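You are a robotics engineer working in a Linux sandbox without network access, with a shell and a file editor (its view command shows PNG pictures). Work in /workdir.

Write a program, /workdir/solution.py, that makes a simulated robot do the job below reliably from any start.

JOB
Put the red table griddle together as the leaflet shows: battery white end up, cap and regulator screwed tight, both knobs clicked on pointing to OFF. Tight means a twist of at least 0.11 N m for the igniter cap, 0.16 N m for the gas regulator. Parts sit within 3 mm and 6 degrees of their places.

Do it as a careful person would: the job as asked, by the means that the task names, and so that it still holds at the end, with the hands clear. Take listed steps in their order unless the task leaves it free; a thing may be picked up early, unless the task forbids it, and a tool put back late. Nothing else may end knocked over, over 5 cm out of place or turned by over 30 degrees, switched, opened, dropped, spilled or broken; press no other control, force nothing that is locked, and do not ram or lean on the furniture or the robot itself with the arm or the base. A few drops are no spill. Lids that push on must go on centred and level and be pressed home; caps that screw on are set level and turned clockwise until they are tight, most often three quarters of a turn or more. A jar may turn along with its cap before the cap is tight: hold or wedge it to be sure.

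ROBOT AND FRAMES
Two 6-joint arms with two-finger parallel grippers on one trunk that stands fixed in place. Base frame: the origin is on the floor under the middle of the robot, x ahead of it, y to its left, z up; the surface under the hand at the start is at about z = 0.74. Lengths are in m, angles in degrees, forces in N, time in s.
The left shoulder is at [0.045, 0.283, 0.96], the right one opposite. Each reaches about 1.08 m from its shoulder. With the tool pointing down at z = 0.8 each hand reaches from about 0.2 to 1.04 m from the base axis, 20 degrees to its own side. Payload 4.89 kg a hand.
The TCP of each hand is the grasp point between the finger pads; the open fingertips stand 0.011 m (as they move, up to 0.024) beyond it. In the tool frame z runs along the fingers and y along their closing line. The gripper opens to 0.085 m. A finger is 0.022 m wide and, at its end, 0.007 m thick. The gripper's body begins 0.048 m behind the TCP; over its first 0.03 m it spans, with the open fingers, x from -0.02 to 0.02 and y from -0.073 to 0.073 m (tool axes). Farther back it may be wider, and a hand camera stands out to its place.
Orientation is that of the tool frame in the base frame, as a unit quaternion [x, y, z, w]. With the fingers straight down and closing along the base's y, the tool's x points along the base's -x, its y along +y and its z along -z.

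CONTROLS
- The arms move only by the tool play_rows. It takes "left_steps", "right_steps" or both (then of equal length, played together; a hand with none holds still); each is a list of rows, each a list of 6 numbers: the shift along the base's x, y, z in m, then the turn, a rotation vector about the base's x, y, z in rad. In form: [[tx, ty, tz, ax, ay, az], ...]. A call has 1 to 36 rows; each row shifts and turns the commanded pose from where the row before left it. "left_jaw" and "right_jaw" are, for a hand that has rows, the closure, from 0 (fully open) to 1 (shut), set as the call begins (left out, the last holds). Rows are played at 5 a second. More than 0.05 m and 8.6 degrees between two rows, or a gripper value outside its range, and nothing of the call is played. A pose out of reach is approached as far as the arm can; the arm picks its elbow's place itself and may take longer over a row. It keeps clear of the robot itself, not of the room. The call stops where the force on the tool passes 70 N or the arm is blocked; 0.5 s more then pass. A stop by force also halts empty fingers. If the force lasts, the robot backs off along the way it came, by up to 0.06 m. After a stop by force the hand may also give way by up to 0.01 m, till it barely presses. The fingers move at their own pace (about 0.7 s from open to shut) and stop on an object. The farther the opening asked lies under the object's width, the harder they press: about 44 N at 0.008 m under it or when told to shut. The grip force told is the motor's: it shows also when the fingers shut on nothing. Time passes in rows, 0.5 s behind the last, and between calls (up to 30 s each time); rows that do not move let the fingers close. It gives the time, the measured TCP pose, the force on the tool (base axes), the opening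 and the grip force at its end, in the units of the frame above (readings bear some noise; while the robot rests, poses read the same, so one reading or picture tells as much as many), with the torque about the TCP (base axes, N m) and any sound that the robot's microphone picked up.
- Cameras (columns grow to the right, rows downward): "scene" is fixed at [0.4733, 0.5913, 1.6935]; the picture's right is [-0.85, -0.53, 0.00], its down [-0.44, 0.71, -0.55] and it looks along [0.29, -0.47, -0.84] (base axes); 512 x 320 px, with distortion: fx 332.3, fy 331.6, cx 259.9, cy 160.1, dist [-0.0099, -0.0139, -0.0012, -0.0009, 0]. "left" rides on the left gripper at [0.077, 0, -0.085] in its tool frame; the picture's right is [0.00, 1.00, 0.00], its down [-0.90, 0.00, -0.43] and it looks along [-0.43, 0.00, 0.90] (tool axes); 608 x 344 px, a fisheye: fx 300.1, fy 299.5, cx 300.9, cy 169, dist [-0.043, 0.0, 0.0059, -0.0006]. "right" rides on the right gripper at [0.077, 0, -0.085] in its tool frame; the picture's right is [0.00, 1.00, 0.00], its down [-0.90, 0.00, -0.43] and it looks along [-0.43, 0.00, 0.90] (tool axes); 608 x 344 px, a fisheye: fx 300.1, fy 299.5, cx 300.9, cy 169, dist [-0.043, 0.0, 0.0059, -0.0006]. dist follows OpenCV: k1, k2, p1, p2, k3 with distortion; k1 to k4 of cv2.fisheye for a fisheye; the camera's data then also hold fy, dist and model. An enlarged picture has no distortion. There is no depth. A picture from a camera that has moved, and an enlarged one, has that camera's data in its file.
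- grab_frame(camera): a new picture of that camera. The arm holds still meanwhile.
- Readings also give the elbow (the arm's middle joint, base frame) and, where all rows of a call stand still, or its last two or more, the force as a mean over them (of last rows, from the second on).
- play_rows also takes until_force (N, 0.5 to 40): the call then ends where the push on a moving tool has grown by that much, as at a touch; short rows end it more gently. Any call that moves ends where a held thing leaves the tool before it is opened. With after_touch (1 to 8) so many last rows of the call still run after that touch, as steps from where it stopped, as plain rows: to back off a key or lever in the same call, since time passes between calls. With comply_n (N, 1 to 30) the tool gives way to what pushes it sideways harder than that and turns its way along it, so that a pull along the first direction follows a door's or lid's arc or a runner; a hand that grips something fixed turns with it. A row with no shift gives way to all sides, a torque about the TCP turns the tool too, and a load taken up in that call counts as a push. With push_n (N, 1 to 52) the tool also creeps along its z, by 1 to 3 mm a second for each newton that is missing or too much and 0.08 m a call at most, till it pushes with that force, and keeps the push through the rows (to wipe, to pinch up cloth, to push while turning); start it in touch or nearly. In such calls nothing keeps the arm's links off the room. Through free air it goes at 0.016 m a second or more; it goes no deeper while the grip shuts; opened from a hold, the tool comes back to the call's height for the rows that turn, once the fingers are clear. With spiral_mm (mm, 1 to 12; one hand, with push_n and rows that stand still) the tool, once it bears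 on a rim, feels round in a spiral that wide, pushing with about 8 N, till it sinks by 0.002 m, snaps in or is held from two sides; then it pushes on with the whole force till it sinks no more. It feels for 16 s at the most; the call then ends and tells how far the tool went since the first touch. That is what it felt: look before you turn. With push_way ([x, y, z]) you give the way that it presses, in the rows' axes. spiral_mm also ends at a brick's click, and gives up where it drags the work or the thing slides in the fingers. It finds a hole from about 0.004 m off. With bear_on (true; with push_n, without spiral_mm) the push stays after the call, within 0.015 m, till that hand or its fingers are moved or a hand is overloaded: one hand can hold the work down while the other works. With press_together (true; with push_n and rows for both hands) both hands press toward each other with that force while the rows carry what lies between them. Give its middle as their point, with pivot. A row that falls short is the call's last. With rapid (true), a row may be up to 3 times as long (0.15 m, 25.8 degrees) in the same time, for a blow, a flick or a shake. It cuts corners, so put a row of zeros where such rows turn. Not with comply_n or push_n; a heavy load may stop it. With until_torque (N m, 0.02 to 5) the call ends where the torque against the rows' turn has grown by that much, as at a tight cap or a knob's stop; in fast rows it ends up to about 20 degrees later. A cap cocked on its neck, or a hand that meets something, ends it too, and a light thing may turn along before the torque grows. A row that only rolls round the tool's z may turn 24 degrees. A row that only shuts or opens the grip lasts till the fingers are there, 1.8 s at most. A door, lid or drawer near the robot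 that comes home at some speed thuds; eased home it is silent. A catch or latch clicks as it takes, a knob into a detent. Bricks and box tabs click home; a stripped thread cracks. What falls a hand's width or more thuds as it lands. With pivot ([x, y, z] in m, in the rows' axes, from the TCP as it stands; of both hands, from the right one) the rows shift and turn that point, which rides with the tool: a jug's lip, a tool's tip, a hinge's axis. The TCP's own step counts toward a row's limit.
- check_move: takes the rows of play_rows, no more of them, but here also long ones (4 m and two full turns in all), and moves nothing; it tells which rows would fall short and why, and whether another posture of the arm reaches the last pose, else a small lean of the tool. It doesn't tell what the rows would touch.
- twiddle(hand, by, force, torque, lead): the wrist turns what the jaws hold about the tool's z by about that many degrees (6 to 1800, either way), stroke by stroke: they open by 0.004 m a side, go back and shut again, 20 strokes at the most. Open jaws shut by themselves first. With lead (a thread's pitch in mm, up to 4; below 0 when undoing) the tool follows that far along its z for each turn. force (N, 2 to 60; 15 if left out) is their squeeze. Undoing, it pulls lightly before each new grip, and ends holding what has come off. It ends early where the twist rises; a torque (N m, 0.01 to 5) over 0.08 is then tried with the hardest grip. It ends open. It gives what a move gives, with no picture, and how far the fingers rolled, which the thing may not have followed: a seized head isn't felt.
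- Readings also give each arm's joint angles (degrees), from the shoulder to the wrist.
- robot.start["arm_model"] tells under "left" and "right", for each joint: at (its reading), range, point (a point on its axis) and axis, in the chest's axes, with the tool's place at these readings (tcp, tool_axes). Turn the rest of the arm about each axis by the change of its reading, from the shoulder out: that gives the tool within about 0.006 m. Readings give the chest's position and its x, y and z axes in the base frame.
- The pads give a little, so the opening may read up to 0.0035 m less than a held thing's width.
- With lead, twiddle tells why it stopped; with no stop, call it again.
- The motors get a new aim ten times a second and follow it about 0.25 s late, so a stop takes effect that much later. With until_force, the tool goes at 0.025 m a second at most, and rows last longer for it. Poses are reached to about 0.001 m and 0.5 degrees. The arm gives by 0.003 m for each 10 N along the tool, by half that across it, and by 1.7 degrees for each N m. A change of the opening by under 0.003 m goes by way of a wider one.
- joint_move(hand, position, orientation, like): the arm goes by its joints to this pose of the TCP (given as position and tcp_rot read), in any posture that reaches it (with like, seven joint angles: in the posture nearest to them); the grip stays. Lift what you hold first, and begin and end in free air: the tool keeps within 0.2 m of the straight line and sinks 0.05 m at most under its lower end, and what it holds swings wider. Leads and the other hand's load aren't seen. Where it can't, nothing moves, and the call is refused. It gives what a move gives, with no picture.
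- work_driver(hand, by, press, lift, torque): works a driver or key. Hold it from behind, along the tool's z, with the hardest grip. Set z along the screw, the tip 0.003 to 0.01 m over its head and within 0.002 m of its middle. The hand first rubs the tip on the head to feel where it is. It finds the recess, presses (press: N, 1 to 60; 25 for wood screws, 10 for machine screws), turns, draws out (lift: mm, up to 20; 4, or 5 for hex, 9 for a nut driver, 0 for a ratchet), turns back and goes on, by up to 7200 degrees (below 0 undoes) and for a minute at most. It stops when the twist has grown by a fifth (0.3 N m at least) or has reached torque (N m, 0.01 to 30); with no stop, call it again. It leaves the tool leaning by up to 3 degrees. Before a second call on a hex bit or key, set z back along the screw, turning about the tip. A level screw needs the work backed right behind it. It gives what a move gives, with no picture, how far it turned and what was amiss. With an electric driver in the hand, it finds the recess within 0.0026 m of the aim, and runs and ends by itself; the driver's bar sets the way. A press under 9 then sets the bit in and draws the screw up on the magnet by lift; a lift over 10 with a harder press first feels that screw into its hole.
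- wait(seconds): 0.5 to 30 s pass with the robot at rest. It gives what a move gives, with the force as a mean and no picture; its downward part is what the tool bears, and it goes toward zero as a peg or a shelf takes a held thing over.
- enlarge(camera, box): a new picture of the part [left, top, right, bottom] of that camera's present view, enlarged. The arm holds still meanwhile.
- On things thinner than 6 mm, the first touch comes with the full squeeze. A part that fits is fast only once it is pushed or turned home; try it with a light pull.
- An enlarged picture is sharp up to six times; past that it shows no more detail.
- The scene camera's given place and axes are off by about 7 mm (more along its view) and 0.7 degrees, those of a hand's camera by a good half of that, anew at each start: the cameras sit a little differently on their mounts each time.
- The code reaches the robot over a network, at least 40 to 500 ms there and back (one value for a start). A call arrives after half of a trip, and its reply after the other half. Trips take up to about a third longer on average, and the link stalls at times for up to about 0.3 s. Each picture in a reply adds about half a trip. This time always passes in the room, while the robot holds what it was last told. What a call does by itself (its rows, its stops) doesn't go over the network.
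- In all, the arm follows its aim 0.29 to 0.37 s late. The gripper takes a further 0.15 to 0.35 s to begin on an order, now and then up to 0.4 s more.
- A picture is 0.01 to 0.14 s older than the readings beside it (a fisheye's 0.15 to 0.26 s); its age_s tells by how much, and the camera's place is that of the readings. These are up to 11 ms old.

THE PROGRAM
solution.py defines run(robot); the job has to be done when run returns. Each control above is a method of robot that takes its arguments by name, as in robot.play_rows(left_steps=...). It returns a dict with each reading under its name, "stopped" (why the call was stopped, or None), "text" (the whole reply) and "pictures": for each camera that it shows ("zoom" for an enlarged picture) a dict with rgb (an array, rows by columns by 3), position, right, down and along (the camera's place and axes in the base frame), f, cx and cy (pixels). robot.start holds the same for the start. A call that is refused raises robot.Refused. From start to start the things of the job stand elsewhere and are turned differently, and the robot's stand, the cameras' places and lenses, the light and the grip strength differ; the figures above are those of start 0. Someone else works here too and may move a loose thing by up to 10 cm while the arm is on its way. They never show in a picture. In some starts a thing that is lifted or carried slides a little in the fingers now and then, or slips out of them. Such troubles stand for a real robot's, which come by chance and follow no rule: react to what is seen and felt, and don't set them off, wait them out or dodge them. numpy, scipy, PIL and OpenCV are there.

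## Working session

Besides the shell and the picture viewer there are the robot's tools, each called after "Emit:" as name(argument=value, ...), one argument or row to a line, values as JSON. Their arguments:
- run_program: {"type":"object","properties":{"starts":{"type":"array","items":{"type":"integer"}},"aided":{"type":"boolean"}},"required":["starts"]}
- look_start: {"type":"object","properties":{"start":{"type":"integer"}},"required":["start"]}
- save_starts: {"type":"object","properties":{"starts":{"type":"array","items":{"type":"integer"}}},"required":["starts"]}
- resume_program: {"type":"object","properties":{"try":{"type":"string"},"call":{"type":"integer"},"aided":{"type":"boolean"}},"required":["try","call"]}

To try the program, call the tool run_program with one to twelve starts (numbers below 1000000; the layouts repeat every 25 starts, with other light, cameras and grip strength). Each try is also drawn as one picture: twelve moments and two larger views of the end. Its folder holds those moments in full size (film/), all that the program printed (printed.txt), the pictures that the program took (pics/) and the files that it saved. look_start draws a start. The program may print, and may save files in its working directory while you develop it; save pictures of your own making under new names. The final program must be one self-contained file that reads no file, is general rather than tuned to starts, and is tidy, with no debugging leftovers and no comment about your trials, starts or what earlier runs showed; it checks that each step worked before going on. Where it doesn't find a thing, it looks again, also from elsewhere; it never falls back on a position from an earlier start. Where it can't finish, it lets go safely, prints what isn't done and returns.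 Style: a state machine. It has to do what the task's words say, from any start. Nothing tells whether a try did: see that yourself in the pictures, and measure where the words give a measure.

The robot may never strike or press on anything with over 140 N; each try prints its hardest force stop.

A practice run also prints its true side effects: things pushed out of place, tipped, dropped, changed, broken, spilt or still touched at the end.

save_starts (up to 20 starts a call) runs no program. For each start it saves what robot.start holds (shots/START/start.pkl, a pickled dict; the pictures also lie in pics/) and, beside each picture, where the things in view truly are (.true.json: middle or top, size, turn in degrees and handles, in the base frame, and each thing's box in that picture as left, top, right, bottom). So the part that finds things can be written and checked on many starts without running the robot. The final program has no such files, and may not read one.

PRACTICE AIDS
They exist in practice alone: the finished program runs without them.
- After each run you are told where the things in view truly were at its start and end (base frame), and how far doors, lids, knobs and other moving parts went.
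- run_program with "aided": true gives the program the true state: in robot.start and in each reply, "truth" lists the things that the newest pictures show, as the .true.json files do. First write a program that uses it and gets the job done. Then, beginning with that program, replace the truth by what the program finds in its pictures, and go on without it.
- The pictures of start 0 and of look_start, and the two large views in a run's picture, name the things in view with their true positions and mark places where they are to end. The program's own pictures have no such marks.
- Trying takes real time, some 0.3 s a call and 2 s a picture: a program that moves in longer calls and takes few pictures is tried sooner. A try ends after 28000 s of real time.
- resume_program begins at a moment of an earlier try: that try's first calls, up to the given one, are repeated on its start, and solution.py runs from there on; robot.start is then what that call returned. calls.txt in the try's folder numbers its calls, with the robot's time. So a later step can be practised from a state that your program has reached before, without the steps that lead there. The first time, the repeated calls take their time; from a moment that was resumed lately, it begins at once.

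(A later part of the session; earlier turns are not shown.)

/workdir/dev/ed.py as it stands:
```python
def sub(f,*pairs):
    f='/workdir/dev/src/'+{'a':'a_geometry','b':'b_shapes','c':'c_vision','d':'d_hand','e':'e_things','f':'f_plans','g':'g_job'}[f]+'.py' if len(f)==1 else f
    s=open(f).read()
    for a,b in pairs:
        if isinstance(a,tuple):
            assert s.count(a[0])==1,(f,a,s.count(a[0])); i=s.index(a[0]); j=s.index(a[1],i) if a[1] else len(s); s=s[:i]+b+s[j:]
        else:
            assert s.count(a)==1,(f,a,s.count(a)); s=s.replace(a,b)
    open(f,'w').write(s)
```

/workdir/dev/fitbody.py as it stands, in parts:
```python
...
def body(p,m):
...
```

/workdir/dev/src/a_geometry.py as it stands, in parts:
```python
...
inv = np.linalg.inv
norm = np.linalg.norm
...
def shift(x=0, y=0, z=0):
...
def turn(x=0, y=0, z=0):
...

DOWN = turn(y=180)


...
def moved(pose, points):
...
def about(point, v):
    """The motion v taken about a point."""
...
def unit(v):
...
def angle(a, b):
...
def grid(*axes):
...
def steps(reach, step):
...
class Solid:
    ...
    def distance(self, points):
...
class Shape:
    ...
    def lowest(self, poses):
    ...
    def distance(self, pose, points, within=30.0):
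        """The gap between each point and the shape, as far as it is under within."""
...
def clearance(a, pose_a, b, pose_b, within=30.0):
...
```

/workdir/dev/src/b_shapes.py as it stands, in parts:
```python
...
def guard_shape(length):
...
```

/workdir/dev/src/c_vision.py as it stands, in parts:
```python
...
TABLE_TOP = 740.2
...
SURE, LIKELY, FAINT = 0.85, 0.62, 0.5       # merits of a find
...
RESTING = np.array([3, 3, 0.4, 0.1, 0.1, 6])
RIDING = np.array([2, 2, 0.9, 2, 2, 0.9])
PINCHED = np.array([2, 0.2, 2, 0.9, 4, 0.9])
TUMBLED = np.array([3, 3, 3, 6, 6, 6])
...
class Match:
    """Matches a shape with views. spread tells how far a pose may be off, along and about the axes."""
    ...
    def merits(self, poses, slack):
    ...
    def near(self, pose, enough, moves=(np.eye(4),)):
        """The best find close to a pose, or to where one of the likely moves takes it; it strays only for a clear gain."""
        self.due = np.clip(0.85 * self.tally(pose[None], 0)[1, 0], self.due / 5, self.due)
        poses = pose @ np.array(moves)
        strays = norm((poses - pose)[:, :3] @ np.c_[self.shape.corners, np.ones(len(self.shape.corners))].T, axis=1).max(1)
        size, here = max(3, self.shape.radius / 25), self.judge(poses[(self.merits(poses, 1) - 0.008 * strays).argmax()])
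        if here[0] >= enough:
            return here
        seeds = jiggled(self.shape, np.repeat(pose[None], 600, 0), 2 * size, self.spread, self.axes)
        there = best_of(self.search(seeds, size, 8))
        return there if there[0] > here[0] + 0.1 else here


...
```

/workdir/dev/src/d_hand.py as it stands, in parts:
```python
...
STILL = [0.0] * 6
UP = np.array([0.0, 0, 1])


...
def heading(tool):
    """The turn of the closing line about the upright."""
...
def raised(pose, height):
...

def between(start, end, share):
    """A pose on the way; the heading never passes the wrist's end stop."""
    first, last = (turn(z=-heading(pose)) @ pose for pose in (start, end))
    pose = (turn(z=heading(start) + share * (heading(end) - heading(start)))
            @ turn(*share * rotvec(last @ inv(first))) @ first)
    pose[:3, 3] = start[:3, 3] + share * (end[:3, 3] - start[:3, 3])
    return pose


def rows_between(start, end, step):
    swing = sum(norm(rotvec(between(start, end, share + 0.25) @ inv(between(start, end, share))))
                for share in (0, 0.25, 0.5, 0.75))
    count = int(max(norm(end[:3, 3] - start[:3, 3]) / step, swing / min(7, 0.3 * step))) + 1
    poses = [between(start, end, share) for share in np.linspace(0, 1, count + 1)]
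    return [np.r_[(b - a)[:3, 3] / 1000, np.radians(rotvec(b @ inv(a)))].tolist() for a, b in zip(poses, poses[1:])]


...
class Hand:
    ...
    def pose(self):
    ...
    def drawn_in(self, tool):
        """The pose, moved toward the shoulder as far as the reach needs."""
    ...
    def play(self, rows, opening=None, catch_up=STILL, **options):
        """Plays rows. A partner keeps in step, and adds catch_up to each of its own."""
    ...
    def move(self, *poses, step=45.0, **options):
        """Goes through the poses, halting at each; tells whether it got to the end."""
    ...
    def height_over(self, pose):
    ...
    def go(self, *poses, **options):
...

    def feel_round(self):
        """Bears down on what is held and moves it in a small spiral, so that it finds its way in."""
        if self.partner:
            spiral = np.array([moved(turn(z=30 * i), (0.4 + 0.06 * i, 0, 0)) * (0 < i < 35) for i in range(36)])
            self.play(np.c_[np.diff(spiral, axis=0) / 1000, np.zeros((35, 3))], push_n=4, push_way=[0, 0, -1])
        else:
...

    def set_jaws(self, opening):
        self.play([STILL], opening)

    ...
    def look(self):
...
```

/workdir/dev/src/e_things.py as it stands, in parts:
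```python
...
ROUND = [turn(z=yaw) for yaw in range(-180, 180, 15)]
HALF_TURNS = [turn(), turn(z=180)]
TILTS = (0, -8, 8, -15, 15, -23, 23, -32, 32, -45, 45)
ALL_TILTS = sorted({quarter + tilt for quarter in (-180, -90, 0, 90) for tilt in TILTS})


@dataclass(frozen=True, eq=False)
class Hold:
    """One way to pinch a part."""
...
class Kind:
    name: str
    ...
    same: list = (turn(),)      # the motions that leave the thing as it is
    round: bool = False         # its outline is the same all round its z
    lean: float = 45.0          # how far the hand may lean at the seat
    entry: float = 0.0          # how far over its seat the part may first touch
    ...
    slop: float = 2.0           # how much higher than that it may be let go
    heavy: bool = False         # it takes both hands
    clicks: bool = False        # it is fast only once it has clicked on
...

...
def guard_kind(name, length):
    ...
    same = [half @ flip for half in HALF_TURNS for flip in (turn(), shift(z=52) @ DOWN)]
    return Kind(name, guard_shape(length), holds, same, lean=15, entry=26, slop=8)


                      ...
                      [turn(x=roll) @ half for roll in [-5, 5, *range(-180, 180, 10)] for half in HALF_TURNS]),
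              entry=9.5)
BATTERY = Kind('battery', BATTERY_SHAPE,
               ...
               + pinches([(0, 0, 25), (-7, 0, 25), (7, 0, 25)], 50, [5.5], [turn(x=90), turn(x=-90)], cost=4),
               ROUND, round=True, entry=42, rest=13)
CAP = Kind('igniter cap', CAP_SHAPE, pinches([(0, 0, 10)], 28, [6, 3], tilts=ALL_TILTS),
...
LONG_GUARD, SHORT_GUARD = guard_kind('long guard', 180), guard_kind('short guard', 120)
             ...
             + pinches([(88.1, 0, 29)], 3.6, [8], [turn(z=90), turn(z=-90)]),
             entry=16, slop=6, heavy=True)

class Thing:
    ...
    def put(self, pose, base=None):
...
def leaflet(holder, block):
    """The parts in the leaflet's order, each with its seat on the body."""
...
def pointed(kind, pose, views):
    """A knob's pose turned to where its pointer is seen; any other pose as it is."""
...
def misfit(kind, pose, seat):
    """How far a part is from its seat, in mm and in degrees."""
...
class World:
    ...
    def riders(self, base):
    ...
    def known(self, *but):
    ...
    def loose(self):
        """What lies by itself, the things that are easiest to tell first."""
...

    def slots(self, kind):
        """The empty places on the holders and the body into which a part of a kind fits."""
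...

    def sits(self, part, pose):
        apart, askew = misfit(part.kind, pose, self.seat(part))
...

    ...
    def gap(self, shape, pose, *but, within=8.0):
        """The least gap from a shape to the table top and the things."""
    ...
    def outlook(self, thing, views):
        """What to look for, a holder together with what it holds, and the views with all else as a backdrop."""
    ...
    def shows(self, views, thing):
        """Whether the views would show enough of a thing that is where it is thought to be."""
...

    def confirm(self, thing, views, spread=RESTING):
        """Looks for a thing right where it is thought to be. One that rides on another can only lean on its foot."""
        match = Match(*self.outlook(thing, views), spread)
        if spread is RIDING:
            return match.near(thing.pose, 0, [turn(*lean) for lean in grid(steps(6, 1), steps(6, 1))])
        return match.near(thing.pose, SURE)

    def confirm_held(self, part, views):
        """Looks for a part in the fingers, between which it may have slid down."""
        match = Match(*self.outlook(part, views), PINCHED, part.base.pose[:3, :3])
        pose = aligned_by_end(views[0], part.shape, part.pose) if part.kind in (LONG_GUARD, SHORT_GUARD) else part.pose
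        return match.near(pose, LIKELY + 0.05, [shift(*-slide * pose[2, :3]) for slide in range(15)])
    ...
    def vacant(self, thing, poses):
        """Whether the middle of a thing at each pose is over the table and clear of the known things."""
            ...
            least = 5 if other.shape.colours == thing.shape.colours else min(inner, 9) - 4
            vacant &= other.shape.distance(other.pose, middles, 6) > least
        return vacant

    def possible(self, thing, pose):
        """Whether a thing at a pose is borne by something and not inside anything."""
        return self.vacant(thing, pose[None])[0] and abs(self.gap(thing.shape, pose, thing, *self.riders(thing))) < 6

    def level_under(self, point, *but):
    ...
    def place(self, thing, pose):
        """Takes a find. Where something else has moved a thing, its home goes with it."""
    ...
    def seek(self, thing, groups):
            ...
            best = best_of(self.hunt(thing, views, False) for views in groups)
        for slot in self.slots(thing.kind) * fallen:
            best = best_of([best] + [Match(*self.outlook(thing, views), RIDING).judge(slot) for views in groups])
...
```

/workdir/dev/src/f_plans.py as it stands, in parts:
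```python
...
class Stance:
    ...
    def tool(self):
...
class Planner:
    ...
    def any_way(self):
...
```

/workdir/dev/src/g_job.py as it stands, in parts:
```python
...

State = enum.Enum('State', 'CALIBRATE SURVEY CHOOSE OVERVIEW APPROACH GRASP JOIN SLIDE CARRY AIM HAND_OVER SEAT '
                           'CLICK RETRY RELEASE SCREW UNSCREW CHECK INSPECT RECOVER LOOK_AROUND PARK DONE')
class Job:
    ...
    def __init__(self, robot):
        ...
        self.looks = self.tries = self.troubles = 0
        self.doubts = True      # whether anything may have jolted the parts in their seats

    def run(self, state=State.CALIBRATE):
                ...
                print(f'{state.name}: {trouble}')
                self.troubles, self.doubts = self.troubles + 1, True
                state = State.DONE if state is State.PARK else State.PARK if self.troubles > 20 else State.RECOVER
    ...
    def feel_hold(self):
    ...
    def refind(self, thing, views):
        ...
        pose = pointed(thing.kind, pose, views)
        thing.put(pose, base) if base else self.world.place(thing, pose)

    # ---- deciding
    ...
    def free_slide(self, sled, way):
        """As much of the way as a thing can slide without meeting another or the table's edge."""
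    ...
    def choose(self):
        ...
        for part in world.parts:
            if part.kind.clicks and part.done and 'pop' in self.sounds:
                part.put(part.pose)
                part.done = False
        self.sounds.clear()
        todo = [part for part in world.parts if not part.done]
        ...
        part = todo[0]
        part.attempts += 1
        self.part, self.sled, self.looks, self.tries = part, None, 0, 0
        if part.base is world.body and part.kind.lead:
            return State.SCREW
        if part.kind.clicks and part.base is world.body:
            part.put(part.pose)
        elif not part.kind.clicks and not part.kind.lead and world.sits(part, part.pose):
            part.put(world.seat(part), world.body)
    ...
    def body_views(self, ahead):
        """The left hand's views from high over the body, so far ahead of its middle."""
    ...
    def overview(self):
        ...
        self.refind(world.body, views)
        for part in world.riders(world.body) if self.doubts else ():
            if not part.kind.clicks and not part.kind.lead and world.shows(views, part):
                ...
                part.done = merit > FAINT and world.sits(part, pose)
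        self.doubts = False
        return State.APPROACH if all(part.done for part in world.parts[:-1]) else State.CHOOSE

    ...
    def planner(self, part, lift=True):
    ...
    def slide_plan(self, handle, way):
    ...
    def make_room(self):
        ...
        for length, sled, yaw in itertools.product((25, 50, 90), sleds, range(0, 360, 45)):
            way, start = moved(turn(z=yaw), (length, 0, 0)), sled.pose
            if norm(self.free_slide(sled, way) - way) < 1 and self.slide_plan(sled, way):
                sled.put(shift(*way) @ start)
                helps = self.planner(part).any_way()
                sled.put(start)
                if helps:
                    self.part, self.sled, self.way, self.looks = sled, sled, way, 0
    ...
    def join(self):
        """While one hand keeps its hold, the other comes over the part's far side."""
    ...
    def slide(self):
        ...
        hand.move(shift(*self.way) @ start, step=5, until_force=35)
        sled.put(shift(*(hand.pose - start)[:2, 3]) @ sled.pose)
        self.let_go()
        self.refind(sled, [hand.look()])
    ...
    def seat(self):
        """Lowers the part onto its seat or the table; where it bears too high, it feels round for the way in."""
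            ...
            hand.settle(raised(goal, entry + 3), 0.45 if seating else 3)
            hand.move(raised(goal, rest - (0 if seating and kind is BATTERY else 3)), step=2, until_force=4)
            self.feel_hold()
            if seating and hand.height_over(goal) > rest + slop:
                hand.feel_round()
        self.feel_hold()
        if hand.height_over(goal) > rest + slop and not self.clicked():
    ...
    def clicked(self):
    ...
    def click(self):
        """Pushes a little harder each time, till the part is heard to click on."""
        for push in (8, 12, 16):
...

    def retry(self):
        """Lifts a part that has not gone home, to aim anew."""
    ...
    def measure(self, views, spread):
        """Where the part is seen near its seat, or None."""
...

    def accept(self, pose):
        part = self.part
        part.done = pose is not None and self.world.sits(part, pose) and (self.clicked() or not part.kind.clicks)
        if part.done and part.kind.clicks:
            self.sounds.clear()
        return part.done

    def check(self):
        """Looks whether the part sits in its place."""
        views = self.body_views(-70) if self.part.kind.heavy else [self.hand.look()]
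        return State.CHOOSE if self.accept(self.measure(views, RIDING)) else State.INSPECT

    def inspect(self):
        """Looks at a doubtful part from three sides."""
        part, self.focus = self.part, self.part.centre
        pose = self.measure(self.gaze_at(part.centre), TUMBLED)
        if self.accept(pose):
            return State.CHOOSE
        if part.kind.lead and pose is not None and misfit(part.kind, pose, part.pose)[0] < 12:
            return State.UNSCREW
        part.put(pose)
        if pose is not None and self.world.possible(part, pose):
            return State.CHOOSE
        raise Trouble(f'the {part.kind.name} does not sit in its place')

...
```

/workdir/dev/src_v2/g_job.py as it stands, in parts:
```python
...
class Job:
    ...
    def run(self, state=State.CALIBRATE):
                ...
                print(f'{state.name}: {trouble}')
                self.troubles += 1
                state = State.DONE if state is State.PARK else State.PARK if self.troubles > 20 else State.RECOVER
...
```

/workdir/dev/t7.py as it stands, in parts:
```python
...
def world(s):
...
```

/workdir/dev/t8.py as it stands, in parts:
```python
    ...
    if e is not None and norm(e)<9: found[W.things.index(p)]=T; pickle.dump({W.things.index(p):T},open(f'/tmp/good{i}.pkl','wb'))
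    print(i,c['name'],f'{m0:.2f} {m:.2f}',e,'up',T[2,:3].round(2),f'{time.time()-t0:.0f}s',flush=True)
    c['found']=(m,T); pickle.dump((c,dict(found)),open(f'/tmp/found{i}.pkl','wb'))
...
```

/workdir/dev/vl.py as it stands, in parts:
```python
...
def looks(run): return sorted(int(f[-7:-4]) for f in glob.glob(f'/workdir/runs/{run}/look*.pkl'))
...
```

```bash
cd /workdir/dev; cp -r src src_v3; cat > /tmp/e1.py <<'EOF'
import sys; sys.path.insert(0,'/workdir/dev')
from ed import sub
sub('a',("DOWN = turn(y=180)\n","UP, DOWN = np.array([0.0, 0, 1]), turn(y=180)\n"))
sub('c',
("PINCHED = ","SLOTTED = np.array([1, 1.5, 0.5, 0.3, 2, 0.9])\nPINCHED = "),
("poses[(self.merits(poses, 1) - 0.008 * strays).argmax()])","poses[(self.merits(poses, 1) - 0.008 * strays.clip(0, 8)).argmax()])"))
sub('d',
("UP = np.array([0.0, 0, 1])\n",""),
(("def between(start","def rows_between"),'''def swing_and_twist(tool):
    """The lean of a tool as a rotation vector, and its turn about the upright without that lean."""
    swing = unit(np.cross(tool[:3, 2], UP)) * angle(tool[:3, 2], -UP)
    return np.r_[swing[:2], heading(turn(*-swing) @ tool)]


def between(start, end, share):
    """A pose on the way; the twist never passes the wrist's end stop."""
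    x, y, twist = (1 - share) * swing_and_twist(start) + share * swing_and_twist(end)
    return shift(*((1 - share) * start + share * end)[:3, 3]) @ turn(x, y) @ turn(z=twist) @ DOWN


'''),
(("    def feel_round(self):","    def set_jaws"),'''    def bear_down(self, push, rows=[STILL] * 4, **options):
        self.play(rows, push_n=push, push_way=[0, 0, -1], **options)

    def feel_round(self, push, half_axes, enough):
        """Bears lightly on what is held and moves it in a widening spiral, till the tool is no higher than enough."""
        spiral = [(0.15 + i / 42) * (i > 0) * moved(turn(z=30 * i), (1, 0, 0)) * np.r_[half_axes, 0] for i in range(37)]
        rows = np.diff(moved(turn(z=heading(self.pose)), spiral), axis=0) / 1000
        for part in np.split(np.c_[rows, 0 * rows], 9):
            if self.height_over(enough) > 0 and 'left the tool' not in self.stopped:
                self.bear_down(push, part)

'''))
sub('e',
("HALF_TURNS = [turn(), turn(z=180)]\n","HALF_TURNS = [turn(), turn(z=180)]\nNUDGES = [shift(*way) for way in grid(steps(4, 1), steps(4, 1))]\n"),
('''@dataclass(frozen=True, eq=False)
class Kind:''','''def perches(depth, *feet):
    """A part in its seat, on top of it, and with one end down and the other end on top."""
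    feet = [sign * np.r_[foot, 0] for foot in feet for sign in (1, -1)]
    return [turn(), shift(z=depth)] + [
        about(foot, np.r_[0, 0, 0, np.degrees(depth / 2) * np.cross(UP, foot) / (foot @ foot)]) for foot in feet]


@dataclass(frozen=True, eq=False)
class Kind:'''),
('''    round: bool = False         # its outline is the same all round its z
''','''    wobbles: list = (turn(),)   # how it may sit amiss in its seat or holder
    round: bool = False         # its outline is the same all round its z
    sheet: bool = False         # it is thin, and the fingers' camera sees it edge-on
'''),
('''    heavy: bool = False ''','''    touch: float = 4.0          # the force that tells that it bears, in N
    spiral: tuple = ()          # the half axes of a gentle spiral, if the robot's own would turn it in the fingers
    heavy: bool = False '''),
("    return Kind(name, guard_shape(length), holds, same, lean=15, entry=26, slop=8)",
 "    wobbles = [turn(y=lean) @ perch for lean in steps(6, 1) for perch in perches(21.3, (0, length / 2))]\n"
 "    return Kind(name, guard_shape(length), holds, same, wobbles, sheet=True, lean=15, entry=26, slop=9,\n"
 "                touch=2.5, spiral=(4, 1.2))"),
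("              entry=9.5)","              wobbles=perches(9, (72, 0)), entry=9.5)"),
("               ROUND, round=True, entry=42, rest=13)","               ROUND, [turn(*lean) for lean in grid(steps(6, 1), steps(6, 1))], round=True, entry=42, rest=13)"),
("             entry=16, slop=6, heavy=True)","             wobbles=perches(14, (72, 0), (0, 122)), entry=19, slop=9, spiral=(2.8, 2.8), heavy=True)"),
(("    def slots(self, kind):","    def sits"),'''    def slots(self, thing):
        """The places on the holders and the body into which a thing fits, and which no other takes."""
        places = [(self.body, part.seat) for part in self.parts if part.kind is thing.kind] + [
            (part.base, part.local) for part in leaflet(self.holder, self.block) if part.kind is thing.kind and part.base]
        poses = [base.pose @ local for base, local in places if base.pose is not None]
        return [pose for pose in poses if all(norm((other.pose - pose)[:3, 3]) > 10 for other in self.known(thing)
                                              if other.kind is thing.kind)]

    def slotted(self, thing, middles):
        """Whether a thing with its middle at each of these points is about in a slot."""
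        slots = np.reshape([moved(slot, thing.shape.centre) for slot in self.slots(thing)], (-1, 3))
        return (norm(middles[:, None] - slots, axis=2) < 8).any(1)

    def sort_twins(self, part):
        """If a like part that is still to do lies at the part's seat, the two change names."""
        for twin in self.known(part):
            if twin.kind is part.kind and not twin.done and misfit(part.kind, twin.pose, self.seat(part))[0] < 25:
                (part.base, part.local), (twin.base, twin.local) = (twin.base, twin.local), (part.base, part.local)

    def push(self, sled, way):
        """Shifts a thing along the table, with what has fallen onto it."""
        load = [thing for thing in self.known(sled) if thing.base is None and thing.shape.lowest(thing.pose) > TABLE_TOP + 8
                and clearance(sled.shape, sled.pose, thing.shape, thing.pose) < 4]
        for thing in [sled] + load:
            thing.put(shift(*way) @ thing.pose)

'''),
(("    def confirm(self, thing","    def confirm_held"),'''    def confirm(self, thing, views, spread=RESTING):
        """Looks for a thing right where it is thought to be, or where it may have gone amiss on what it rides on."""
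        if spread is RIDING:
            match = Match(*self.outlook(thing, views), SLOTTED if thing.kind.sheet else RIDING, thing.pose[:3, :3])
            return match.near(thing.pose, 0, thing.kind.wobbles)
        match = Match(*self.outlook(thing, views), spread)
        return match.near(thing.pose, SURE, thing.kind.wobbles if thing.base else [turn()] if thing.fallen else NUDGES)

'''),
("if part.kind in (LONG_GUARD, SHORT_GUARD) else part.pose","if part.kind.sheet else part.pose"),
('''            vacant &= other.shape.distance(other.pose, middles, 6) > least
        return vacant
''','''            vacant &= other.shape.distance(other.pose, middles, 6) > least
        return vacant | self.slotted(thing, middles)
'''),
('''        return self.vacant(thing, pose[None])[0] and abs(self.gap(thing.shape, pose, thing, *self.riders(thing))) < 6
''','''        borne = abs(self.gap(thing.shape, pose, thing, *self.riders(thing))) < 6
        return self.slotted(thing, moved(pose, [thing.shape.centre]))[0] or borne and self.vacant(thing, pose[None])[0]
'''),
("self.slots(thing.kind) * fallen","self.slots(thing) * fallen"))
sub('g',
("        self.doubts = True      # whether anything may have jolted the parts in their seats\n",""),
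("self.troubles, self.doubts = self.troubles + 1, True","self.troubles += 1"),
("        for part in world.riders(world.body) if self.doubts else ():","        for part in world.riders(world.body):"),
("        self.doubts = False\n",""),
('''        thing.put(pose, base) if base else self.world.place(thing, pose)
''','''        if base is None:
            self.world.place(thing, pose)
        elif not thing.kind.sheet:      # a sheet that leans in its slot is set upright by the pads
            thing.put(pose, base)
'''),
('''            if part.kind.clicks and part.done and 'pop' in self.sounds:
                part.put(part.pose)
                part.done = False
''','''            if part.kind.clicks and 'pop' in self.sounds:
                part.done = False
'''),
('''        part.attempts += 1
''','''        part.attempts += 1
        world.sort_twins(part)
'''),
('''        if part.kind.clicks and part.base is world.body:
            part.put(part.pose)
        elif not part.kind.clicks''','''        if not part.kind.clicks'''),
('''            way, start = moved(turn(z=yaw), (length, 0, 0)), sled.pose
            if norm(self.free_slide(sled, way) - way) < 1 and self.slide_plan(sled, way):
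                sled.put(shift(*way) @ start)
                helps = self.planner(part).any_way()
                sled.put(start)
''','''            way = moved(turn(z=yaw), (length, 0, 0))
            if norm(self.free_slide(sled, way) - way) < 1 and self.slide_plan(sled, way):
                world.push(sled, way)
                helps = self.planner(part).any_way()
                world.push(sled, -way)
'''),
("        sled.put(shift(*(hand.pose - start)[:2, 3]) @ sled.pose)\n","        self.world.push(sled, (hand.pose - start)[:2, 3])\n"),
('''step=2, until_force=4)
            self.feel_hold()
            if seating and hand.height_over(goal) > rest + slop:
                hand.feel_round()
''','''step=2, until_force=kind.touch)
            self.feel_hold()
            if seating and kind.spiral:
                hand.feel_round(kind.touch, kind.spiral, raised(goal, slop))
            elif seating and hand.height_over(goal) > rest + slop:
                hand.bear_down(8, spiral_mm=3)
'''),
(('''        """Pushes a little harder each time''','''    def retry'''),'''        """Pushes a little harder each time, till the part is heard to click on; keeps pushing, as a pull loosens it."""
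        for push in (8, 12, 16):
            if not self.clicked():
                self.hand.bear_down(push)
        self.hand.move(raised(self.hand.pose, -2.5))
        return State.RELEASE if self.clicked() else State.RETRY

'''),
(("    def accept(self, pose):","    def inspect"),'''    def accept(self, pose):
        """Tells whether the part sits in its place. One that clicks on is done only if it was not heard to come loose."""
        part = self.part
        sits = pose is not None and self.world.sits(part, pose)
        part.done = sits and (self.clicked() or not part.kind.clicks)
        if sits and part.kind.clicks:
            self.sounds.clear()
        return sits

    def check(self):
        """Looks whether the part sits in its place; at a sheet, from the side."""
        hand, part = self.hand, self.part
        if part.kind.sheet:
            sides = [about(part.centre + 26 * UP, np.r_[0, 0, 0, lean * part.pose[:3, 1]]) @ hand.pose for lean in (-25, 25)]
            hand.go(hand.drawn_in(min(sides, key=lambda pose: norm(pose[:3, 3] - hand.shoulder))), opening=85)
        views = self.body_views(-70) if part.kind.heavy else [hand.look()]
        return State.CHOOSE if self.accept(self.measure(views, RIDING)) else State.INSPECT

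'''),
('''        part.put(pose)
        if pose is not None and''','''        part.put(pose)
        if part.kind.clicks:
            self.sounds.clear()
        if pose is not None and'''))
EOF
python /tmp/e1.py; python build.py dev "list(State.__members__) if job.troubles>7 else ()"; cat lib.py bench.py | head -70
```

```text
2210 lines
import glob,pickle,json,time
from mont import mont
for _f in sorted(glob.glob('/workdir/dev/src/[a-h]_*.py')): exec(compile(open(_f).read(),_f,'exec'))
def data(s): return pickle.load(open(f'/workdir/runs/012_start{s}/data.pkl','rb'))
def get(s,name,h): return [d for d in data(s) if d['name']==name and d['hand']==h][0]
def draw(view,items,S=1.5,gain=1.4,sees=True):
    im=cv2.resize(np.clip(view.rgb[...,::-1]*gain,0,255).astype(np.uint8),None,fx=S,fy=S,interpolation=cv2.INTER_CUBIC)
    for shape,pose in items:
        if sees:
            P,uv,n=view.edge_points(shape,pose)
            if not len(P): continue
            o,g=view.nearest_edges(uv,n,2)
        else:
            uv=view.project(moved(pose,shape.points[shape.outline(pose,view.eye)])); o=g=np.zeros(len(uv))
        for u,oo,gg in zip(uv,o,g):
            if np.abs(u).max()<2000: cv2.circle(im,tuple((((u+.5)*S-.5)*16).astype(int)),14,(255,0,255) if gg<2.4 else (0,255,0) if abs(oo)<1 else (255,255,0),-1,cv2.LINE_AA,4)
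    return im[::-1,::-1].copy()
def vec(T): return np.round(np.r_[T[:3,3],rotvec(T)],2)
np.set_printoptions(suppress=True,linewidth=200)
KIND={'table griddle body':(BODY,(12,0,-41)),'burner tube':(BURNER,(0,0,-9)),'igniter battery':(BATTERY,(0,0,-25)),'short wind guard':(SHORT_GUARD,(0,0,-26)),'long wind guard':(LONG_GUARD,(0,0,-26)),'drip cup':(CUP,(0,0,-20)),'small cooking plate':(PLATE,(-11,0,-19)),'control knob':(KNOB,(0,0,-10)),'igniter cap':(CAP,(0,0,-10)),'gas regulator':(REGULATOR,(0,0,-25)),'battery holder':(HOLDER,(0,0,-10)),'guard block':(BLOCK,(0,0,-10))}
def truth_things(truth):
    return [(t['name'],KIND[t['name']][0].shape,shift(*np.array(t['centre'])*1000)@turn(z=t['yaw']+90)@shift(*KIND[t['name']][1])) for t in truth if t['name'] in KIND]
def refmount(s,h):
    x=pickle.load(open('/workdir/dev/ba3.pkl','rb'))[1][s,h]; return CAMERA@motion(np.r_[x[:3],np.degrees(x[3:6]*1e-3)])
def refview(s,n,h):
    d=get(s,n,h); v=View(d['pic'],refmount(s,h)); v.hiders=[(hand_shape(d['read'][h+'_gripper_width']*1000,False),v.tool,1.5)]; return v,d
"""cache of confirm cases: (run, n, state, thing index)"""
from vl import *
def true_centre(l,t,W):
    c=[np.array(x['centre'])*1000 for x in l['truth'] or [] if x['name'] in KIND and KIND[x['name']][0] is t.kind]
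    ctr=moved(t.pose,-np.array(KIND[[k for k,v in KIND.items() if v[0] is t.kind][0]][1]))
    return min(c,key=lambda p:norm(p-ctr))-ctr if c else None
def cases(runs,states):
    for run in runs:
        for n in looks(run):
            l=pickle.load(open(f'/workdir/runs/{run}/look{n:03d}.pkl','rb'))
            if l['state'] in states: yield (run,n)+load(run,n)
def off(shape,A,B): return norm(moved(A,shape.corners)-moved(B,shape.corners),axis=1).mean()
```

```bash
cd /workdir/dev; export OMP_NUM_THREADS=1; cat > t19.py <<'EOF'
"""CHECK / OVERVIEW / JOIN confirms offline"""
from bench import *
import collections
S=collections.defaultdict(list)
for run in sys.argv[1:]:
    L=[(n,pickle.load(open(f'/workdir/runs/{run}/look{n:03d}.pkl','rb'))['state']) for n in looks(run)]
    for i,(n,st) in enumerate(L):
        if st not in('CHECK','OVERVIEW','JOIN') or i and L[i-1][1]==st and n-L[i-1][0]<=2: continue
        ns=[n]+([L[i+1][0]] if i+1<len(L) and L[i+1][1]==st and L[i+1][0]-n<=2 else [])
        X=[load(run,k) for k in ns]; l,v,W,h,p=X[-1]; views=[x[1] for x in X]
        if st=='JOIN':
            out=[]
            for mv in ([turn()],NUDGES):
                m,T=Match(*W.outlook(p,views),RESTING).near(p.pose,SURE,mv); out.append(f'{m:.2f} {vec(inv(p.pose)@T)[[0,1,2,5]].round(1)}')
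            print(run,n,'JOIN',*out,flush=True); continue
        m0,_=Match(*W.outlook(W.body,views),RESTING).near(W.body.pose,SURE)
        m,T=W.confirm(W.body,views); S[st,'body'].append(m); S[st,'body0'].append(m0)
        if norm((T-_)[:3,3])>1: print(run,n,st,'body',f'{m0:.2f} {m:.2f}',vec(inv(_)@T).round(1))
        W.body.put(T)
        for t in [p] if st=='CHECK' else [t for t in W.riders(W.body) if not t.kind.clicks and not t.kind.lead and W.shows(views,t)]:
            m,T=W.confirm(t,views,RIDING); T=pointed(t.kind,T,views); a,b=misfit(t.kind,T,W.seat(t)); S[st,t.kind.name].append(m)
            if m<.66 or a>2 or b>4: print(run,n,st,t.kind.name,f'{m:.2f} {a:.1f} {b:.1f}',vec(inv(W.seat(t))@T).round(1),flush=True)
print(' | '.join(f"{a[:4]} {b} {len(x)} {np.median(x):.2f}/{min(x):.2f}" for (a,b),x in sorted(S.items())))
EOF
python t19.py 026_start50 026_start52 026_start53 026_start55 023_start5 023_start4 025_start10 > /tmp/a.out 2>&1 &
python t19.py 026_start58 026_start59 026_start61 022_start1 023_start6 023_start7 025_start4 025_start27 > /tmp/b.out 2>&1; wait; cat /tmp/a.out /tmp/b.out
```

```text
026_start50 279 OVERVIEW short guard 0.56 1.1 2.3 [ 0.   0.2  0.  -0.   2.3  0.1]
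026_start50 289 OVERVIEW short guard 0.53 0.9 2.0 [-0.  -0.1 -0.  -0.   2.   0. ]
026_start50 301 JOIN 0.98 [ 3.   0.3  0.  -0.1] 0.98 [ 3.   0.3  0.  -0.1]
026_start52 311 JOIN 0.81 [1.7 1.4 0.2 0.4] 0.84 [ 3.7  1.4 -0.1  0. ]
026_start52 381 JOIN 0.96 [ 3.3  0.7 -0.5 -0. ] 0.96 [ 3.3  0.7 -0.5 -0. ]
026_start53 302 JOIN 0.98 [ 4.2  1.2 -0.   0.2] 0.98 [ 4.2  1.2 -0.   0.2]
026_start55 267 JOIN 0.85 [ 1.7  0.6 -0.3 -0.1] 0.95 [ 1.7 -2.4 -0.3 -0.1]
026_start55 291 CHECK body 0.80 0.80 [ 0.   1.5  0.1  0.   0.  -0. ]
025_start10 58 JOIN 0.98 [-0.3 -0.3 -0.3 -0.1] 0.98 [-0.3 -0.3 -0.3 -0.1]
025_start10 92 JOIN 0.98 [-0.2 -0.6 -0.3 -0.2] 0.98 [-0.2 -0.6 -0.3 -0.2]
025_start10 157 JOIN 0.98 [-0.1 -0.2 -0.4 -0. ] 0.98 [-0.1 -0.2 -0.4 -0. ]
CHEC battery 6 0.89/0.88 | CHEC body 72 0.87/0.77 | CHEC body0 72 0.87/0.77 | CHEC burner tube 12 0.80/0.75 | CHEC cooking plate 5 0.82/0.77 | CHEC drip cup 7 0.89/0.88 | CHEC gas regulator 6 0.95/0.92 | CHEC igniter cap 6 0.97/0.95 | CHEC knob 12 0.83/0.79 | CHEC long guard 6 0.90/0.88 | CHEC short guard 12 0.85/0.70 | OVER body 10 0.84/0.78 | OVER body0 10 0.84/0.79 | OVER burner tube 14 0.80/0.74 | OVER drip cup 10 0.87/0.83 | OVER long guard 7 0.95/0.85 | OVER short guard 14 0.88/0.53
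026_start58 302 JOIN 0.98 [ 4.1  1.  -0.3 -0.1] 0.98 [ 4.1  1.  -0.3 -0.1]
026_start59 274 JOIN 0.98 [ 2.5 -2.  -0.2 -0.1] 0.98 [ 2.5 -2.  -0.2 -0.1]
023_start6 395 CHECK body 0.26 0.35 [ 3.2  3.8 -0.  -0.   0.   0. ]
023_start7 335 CHECK body 0.40 0.35 [ 3.6  3.1 -0.  -0.  -0.   0.1]
023_start7 335 CHECK cooking plate 0.74 2.0 1.2 [ 0.4  0.7  1.8  0.7 -1.  -0.1]
025_start4 47 JOIN 0.96 [-1.2  0.7 -0.4 -0.2] 0.96 [-1.2  0.7 -0.4 -0.2]
025_start27 83 JOIN 0.89 [-1.  -1.5 -0.2 -0.1] 0.89 [-1.  -1.5 -0.2 -0.1]
CHEC battery 6 0.88/0.87 | CHEC body 75 0.87/0.35 | CHEC body0 75 0.87/0.26 | CHEC burner tube 12 0.80/0.73 | CHEC cooking plate 6 0.80/0.74 | CHEC drip cup 6 0.86/0.83 | CHEC gas regulator 6 0.95/0.91 | CHEC igniter cap 6 0.95/0.92 | CHEC knob 15 0.82/0.77 | CHEC long guard 6 0.90/0.72 | CHEC short guard 12 0.91/0.75 | OVER body 4 0.84/0.78 | OVER body0 4 0.84/0.78 | OVER burner tube 4 0.82/0.76 | OVER drip cup 4 0.85/0.77 | OVER long guard 2 0.94/0.92 | OVER short guard 4 0.84/0.74
```

```bash
cd /workdir; ls dev; wc -l dev/src/*
```

```text
ba.pkl
ba.py
ba2.pkl
ba2.py
ba3.pkl
ba3.py
base.py
bench.py
body.json
body.png
build.py
chk.py
col.pkl
col.py
d12.py
drops.pkl
drops.py
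ed.py
exp.py
f_job_old.py
fit2.py
fitbody.py
fitparts.py
geo.py
leaf.png
lg.py
lib.py
m.png
m2.png
mont.py
mr.py
mv.py
mv_0.json
mv_1.json
mv_10.json
mv_11.json
mv_2.json
mv_3.json
mv_4.json
mv_5.json
mv_6.json
mv_7.json
mv_8.json
mv_9.json
mv_a.txt
mv_b.txt
o_bodyL_0.png
o_bodyL_1.png
o_bodyL_2.png
o_bodyL_3.png
o_bodyL_5.png
o_bodyL_6.png
o_bodyL_7.png
o_bodyL_8.png
o_bodyL_9.png
o_bodyR_0.png
o_bodyR_1.png
o_bodyR_2.png
o_bodyR_3.png
o_bodyR_5.png
o_bodyR_6.png
o_bodyR_8.png
ortho.py
seats.py
src
src_v1
src_v2
src_v3
t1.py
t1.txt
t10.py
t11.py
t12.py
t13.py
t14.py
t15.py
t19.py
t2.py
t3.py
t4.py
t4b.txt
t5.py
t6.py
t7.py
t7a.txt
t7b.txt
t8.py
t8a.txt
t8b.txt
t9.py
top.py
tri.py
vl.py
wrap.py
wrap_old.py
x1.py
x2.py
   208 dev/src/a_geometry.py
   114 dev/src/b_shapes.py
   384 dev/src/c_vision.py
   187 dev/src/d_hand.py
   438 dev/src/e_things.py
   167 dev/src/f_plans.py
   583 dev/src/g_job.py
  2081 total
```

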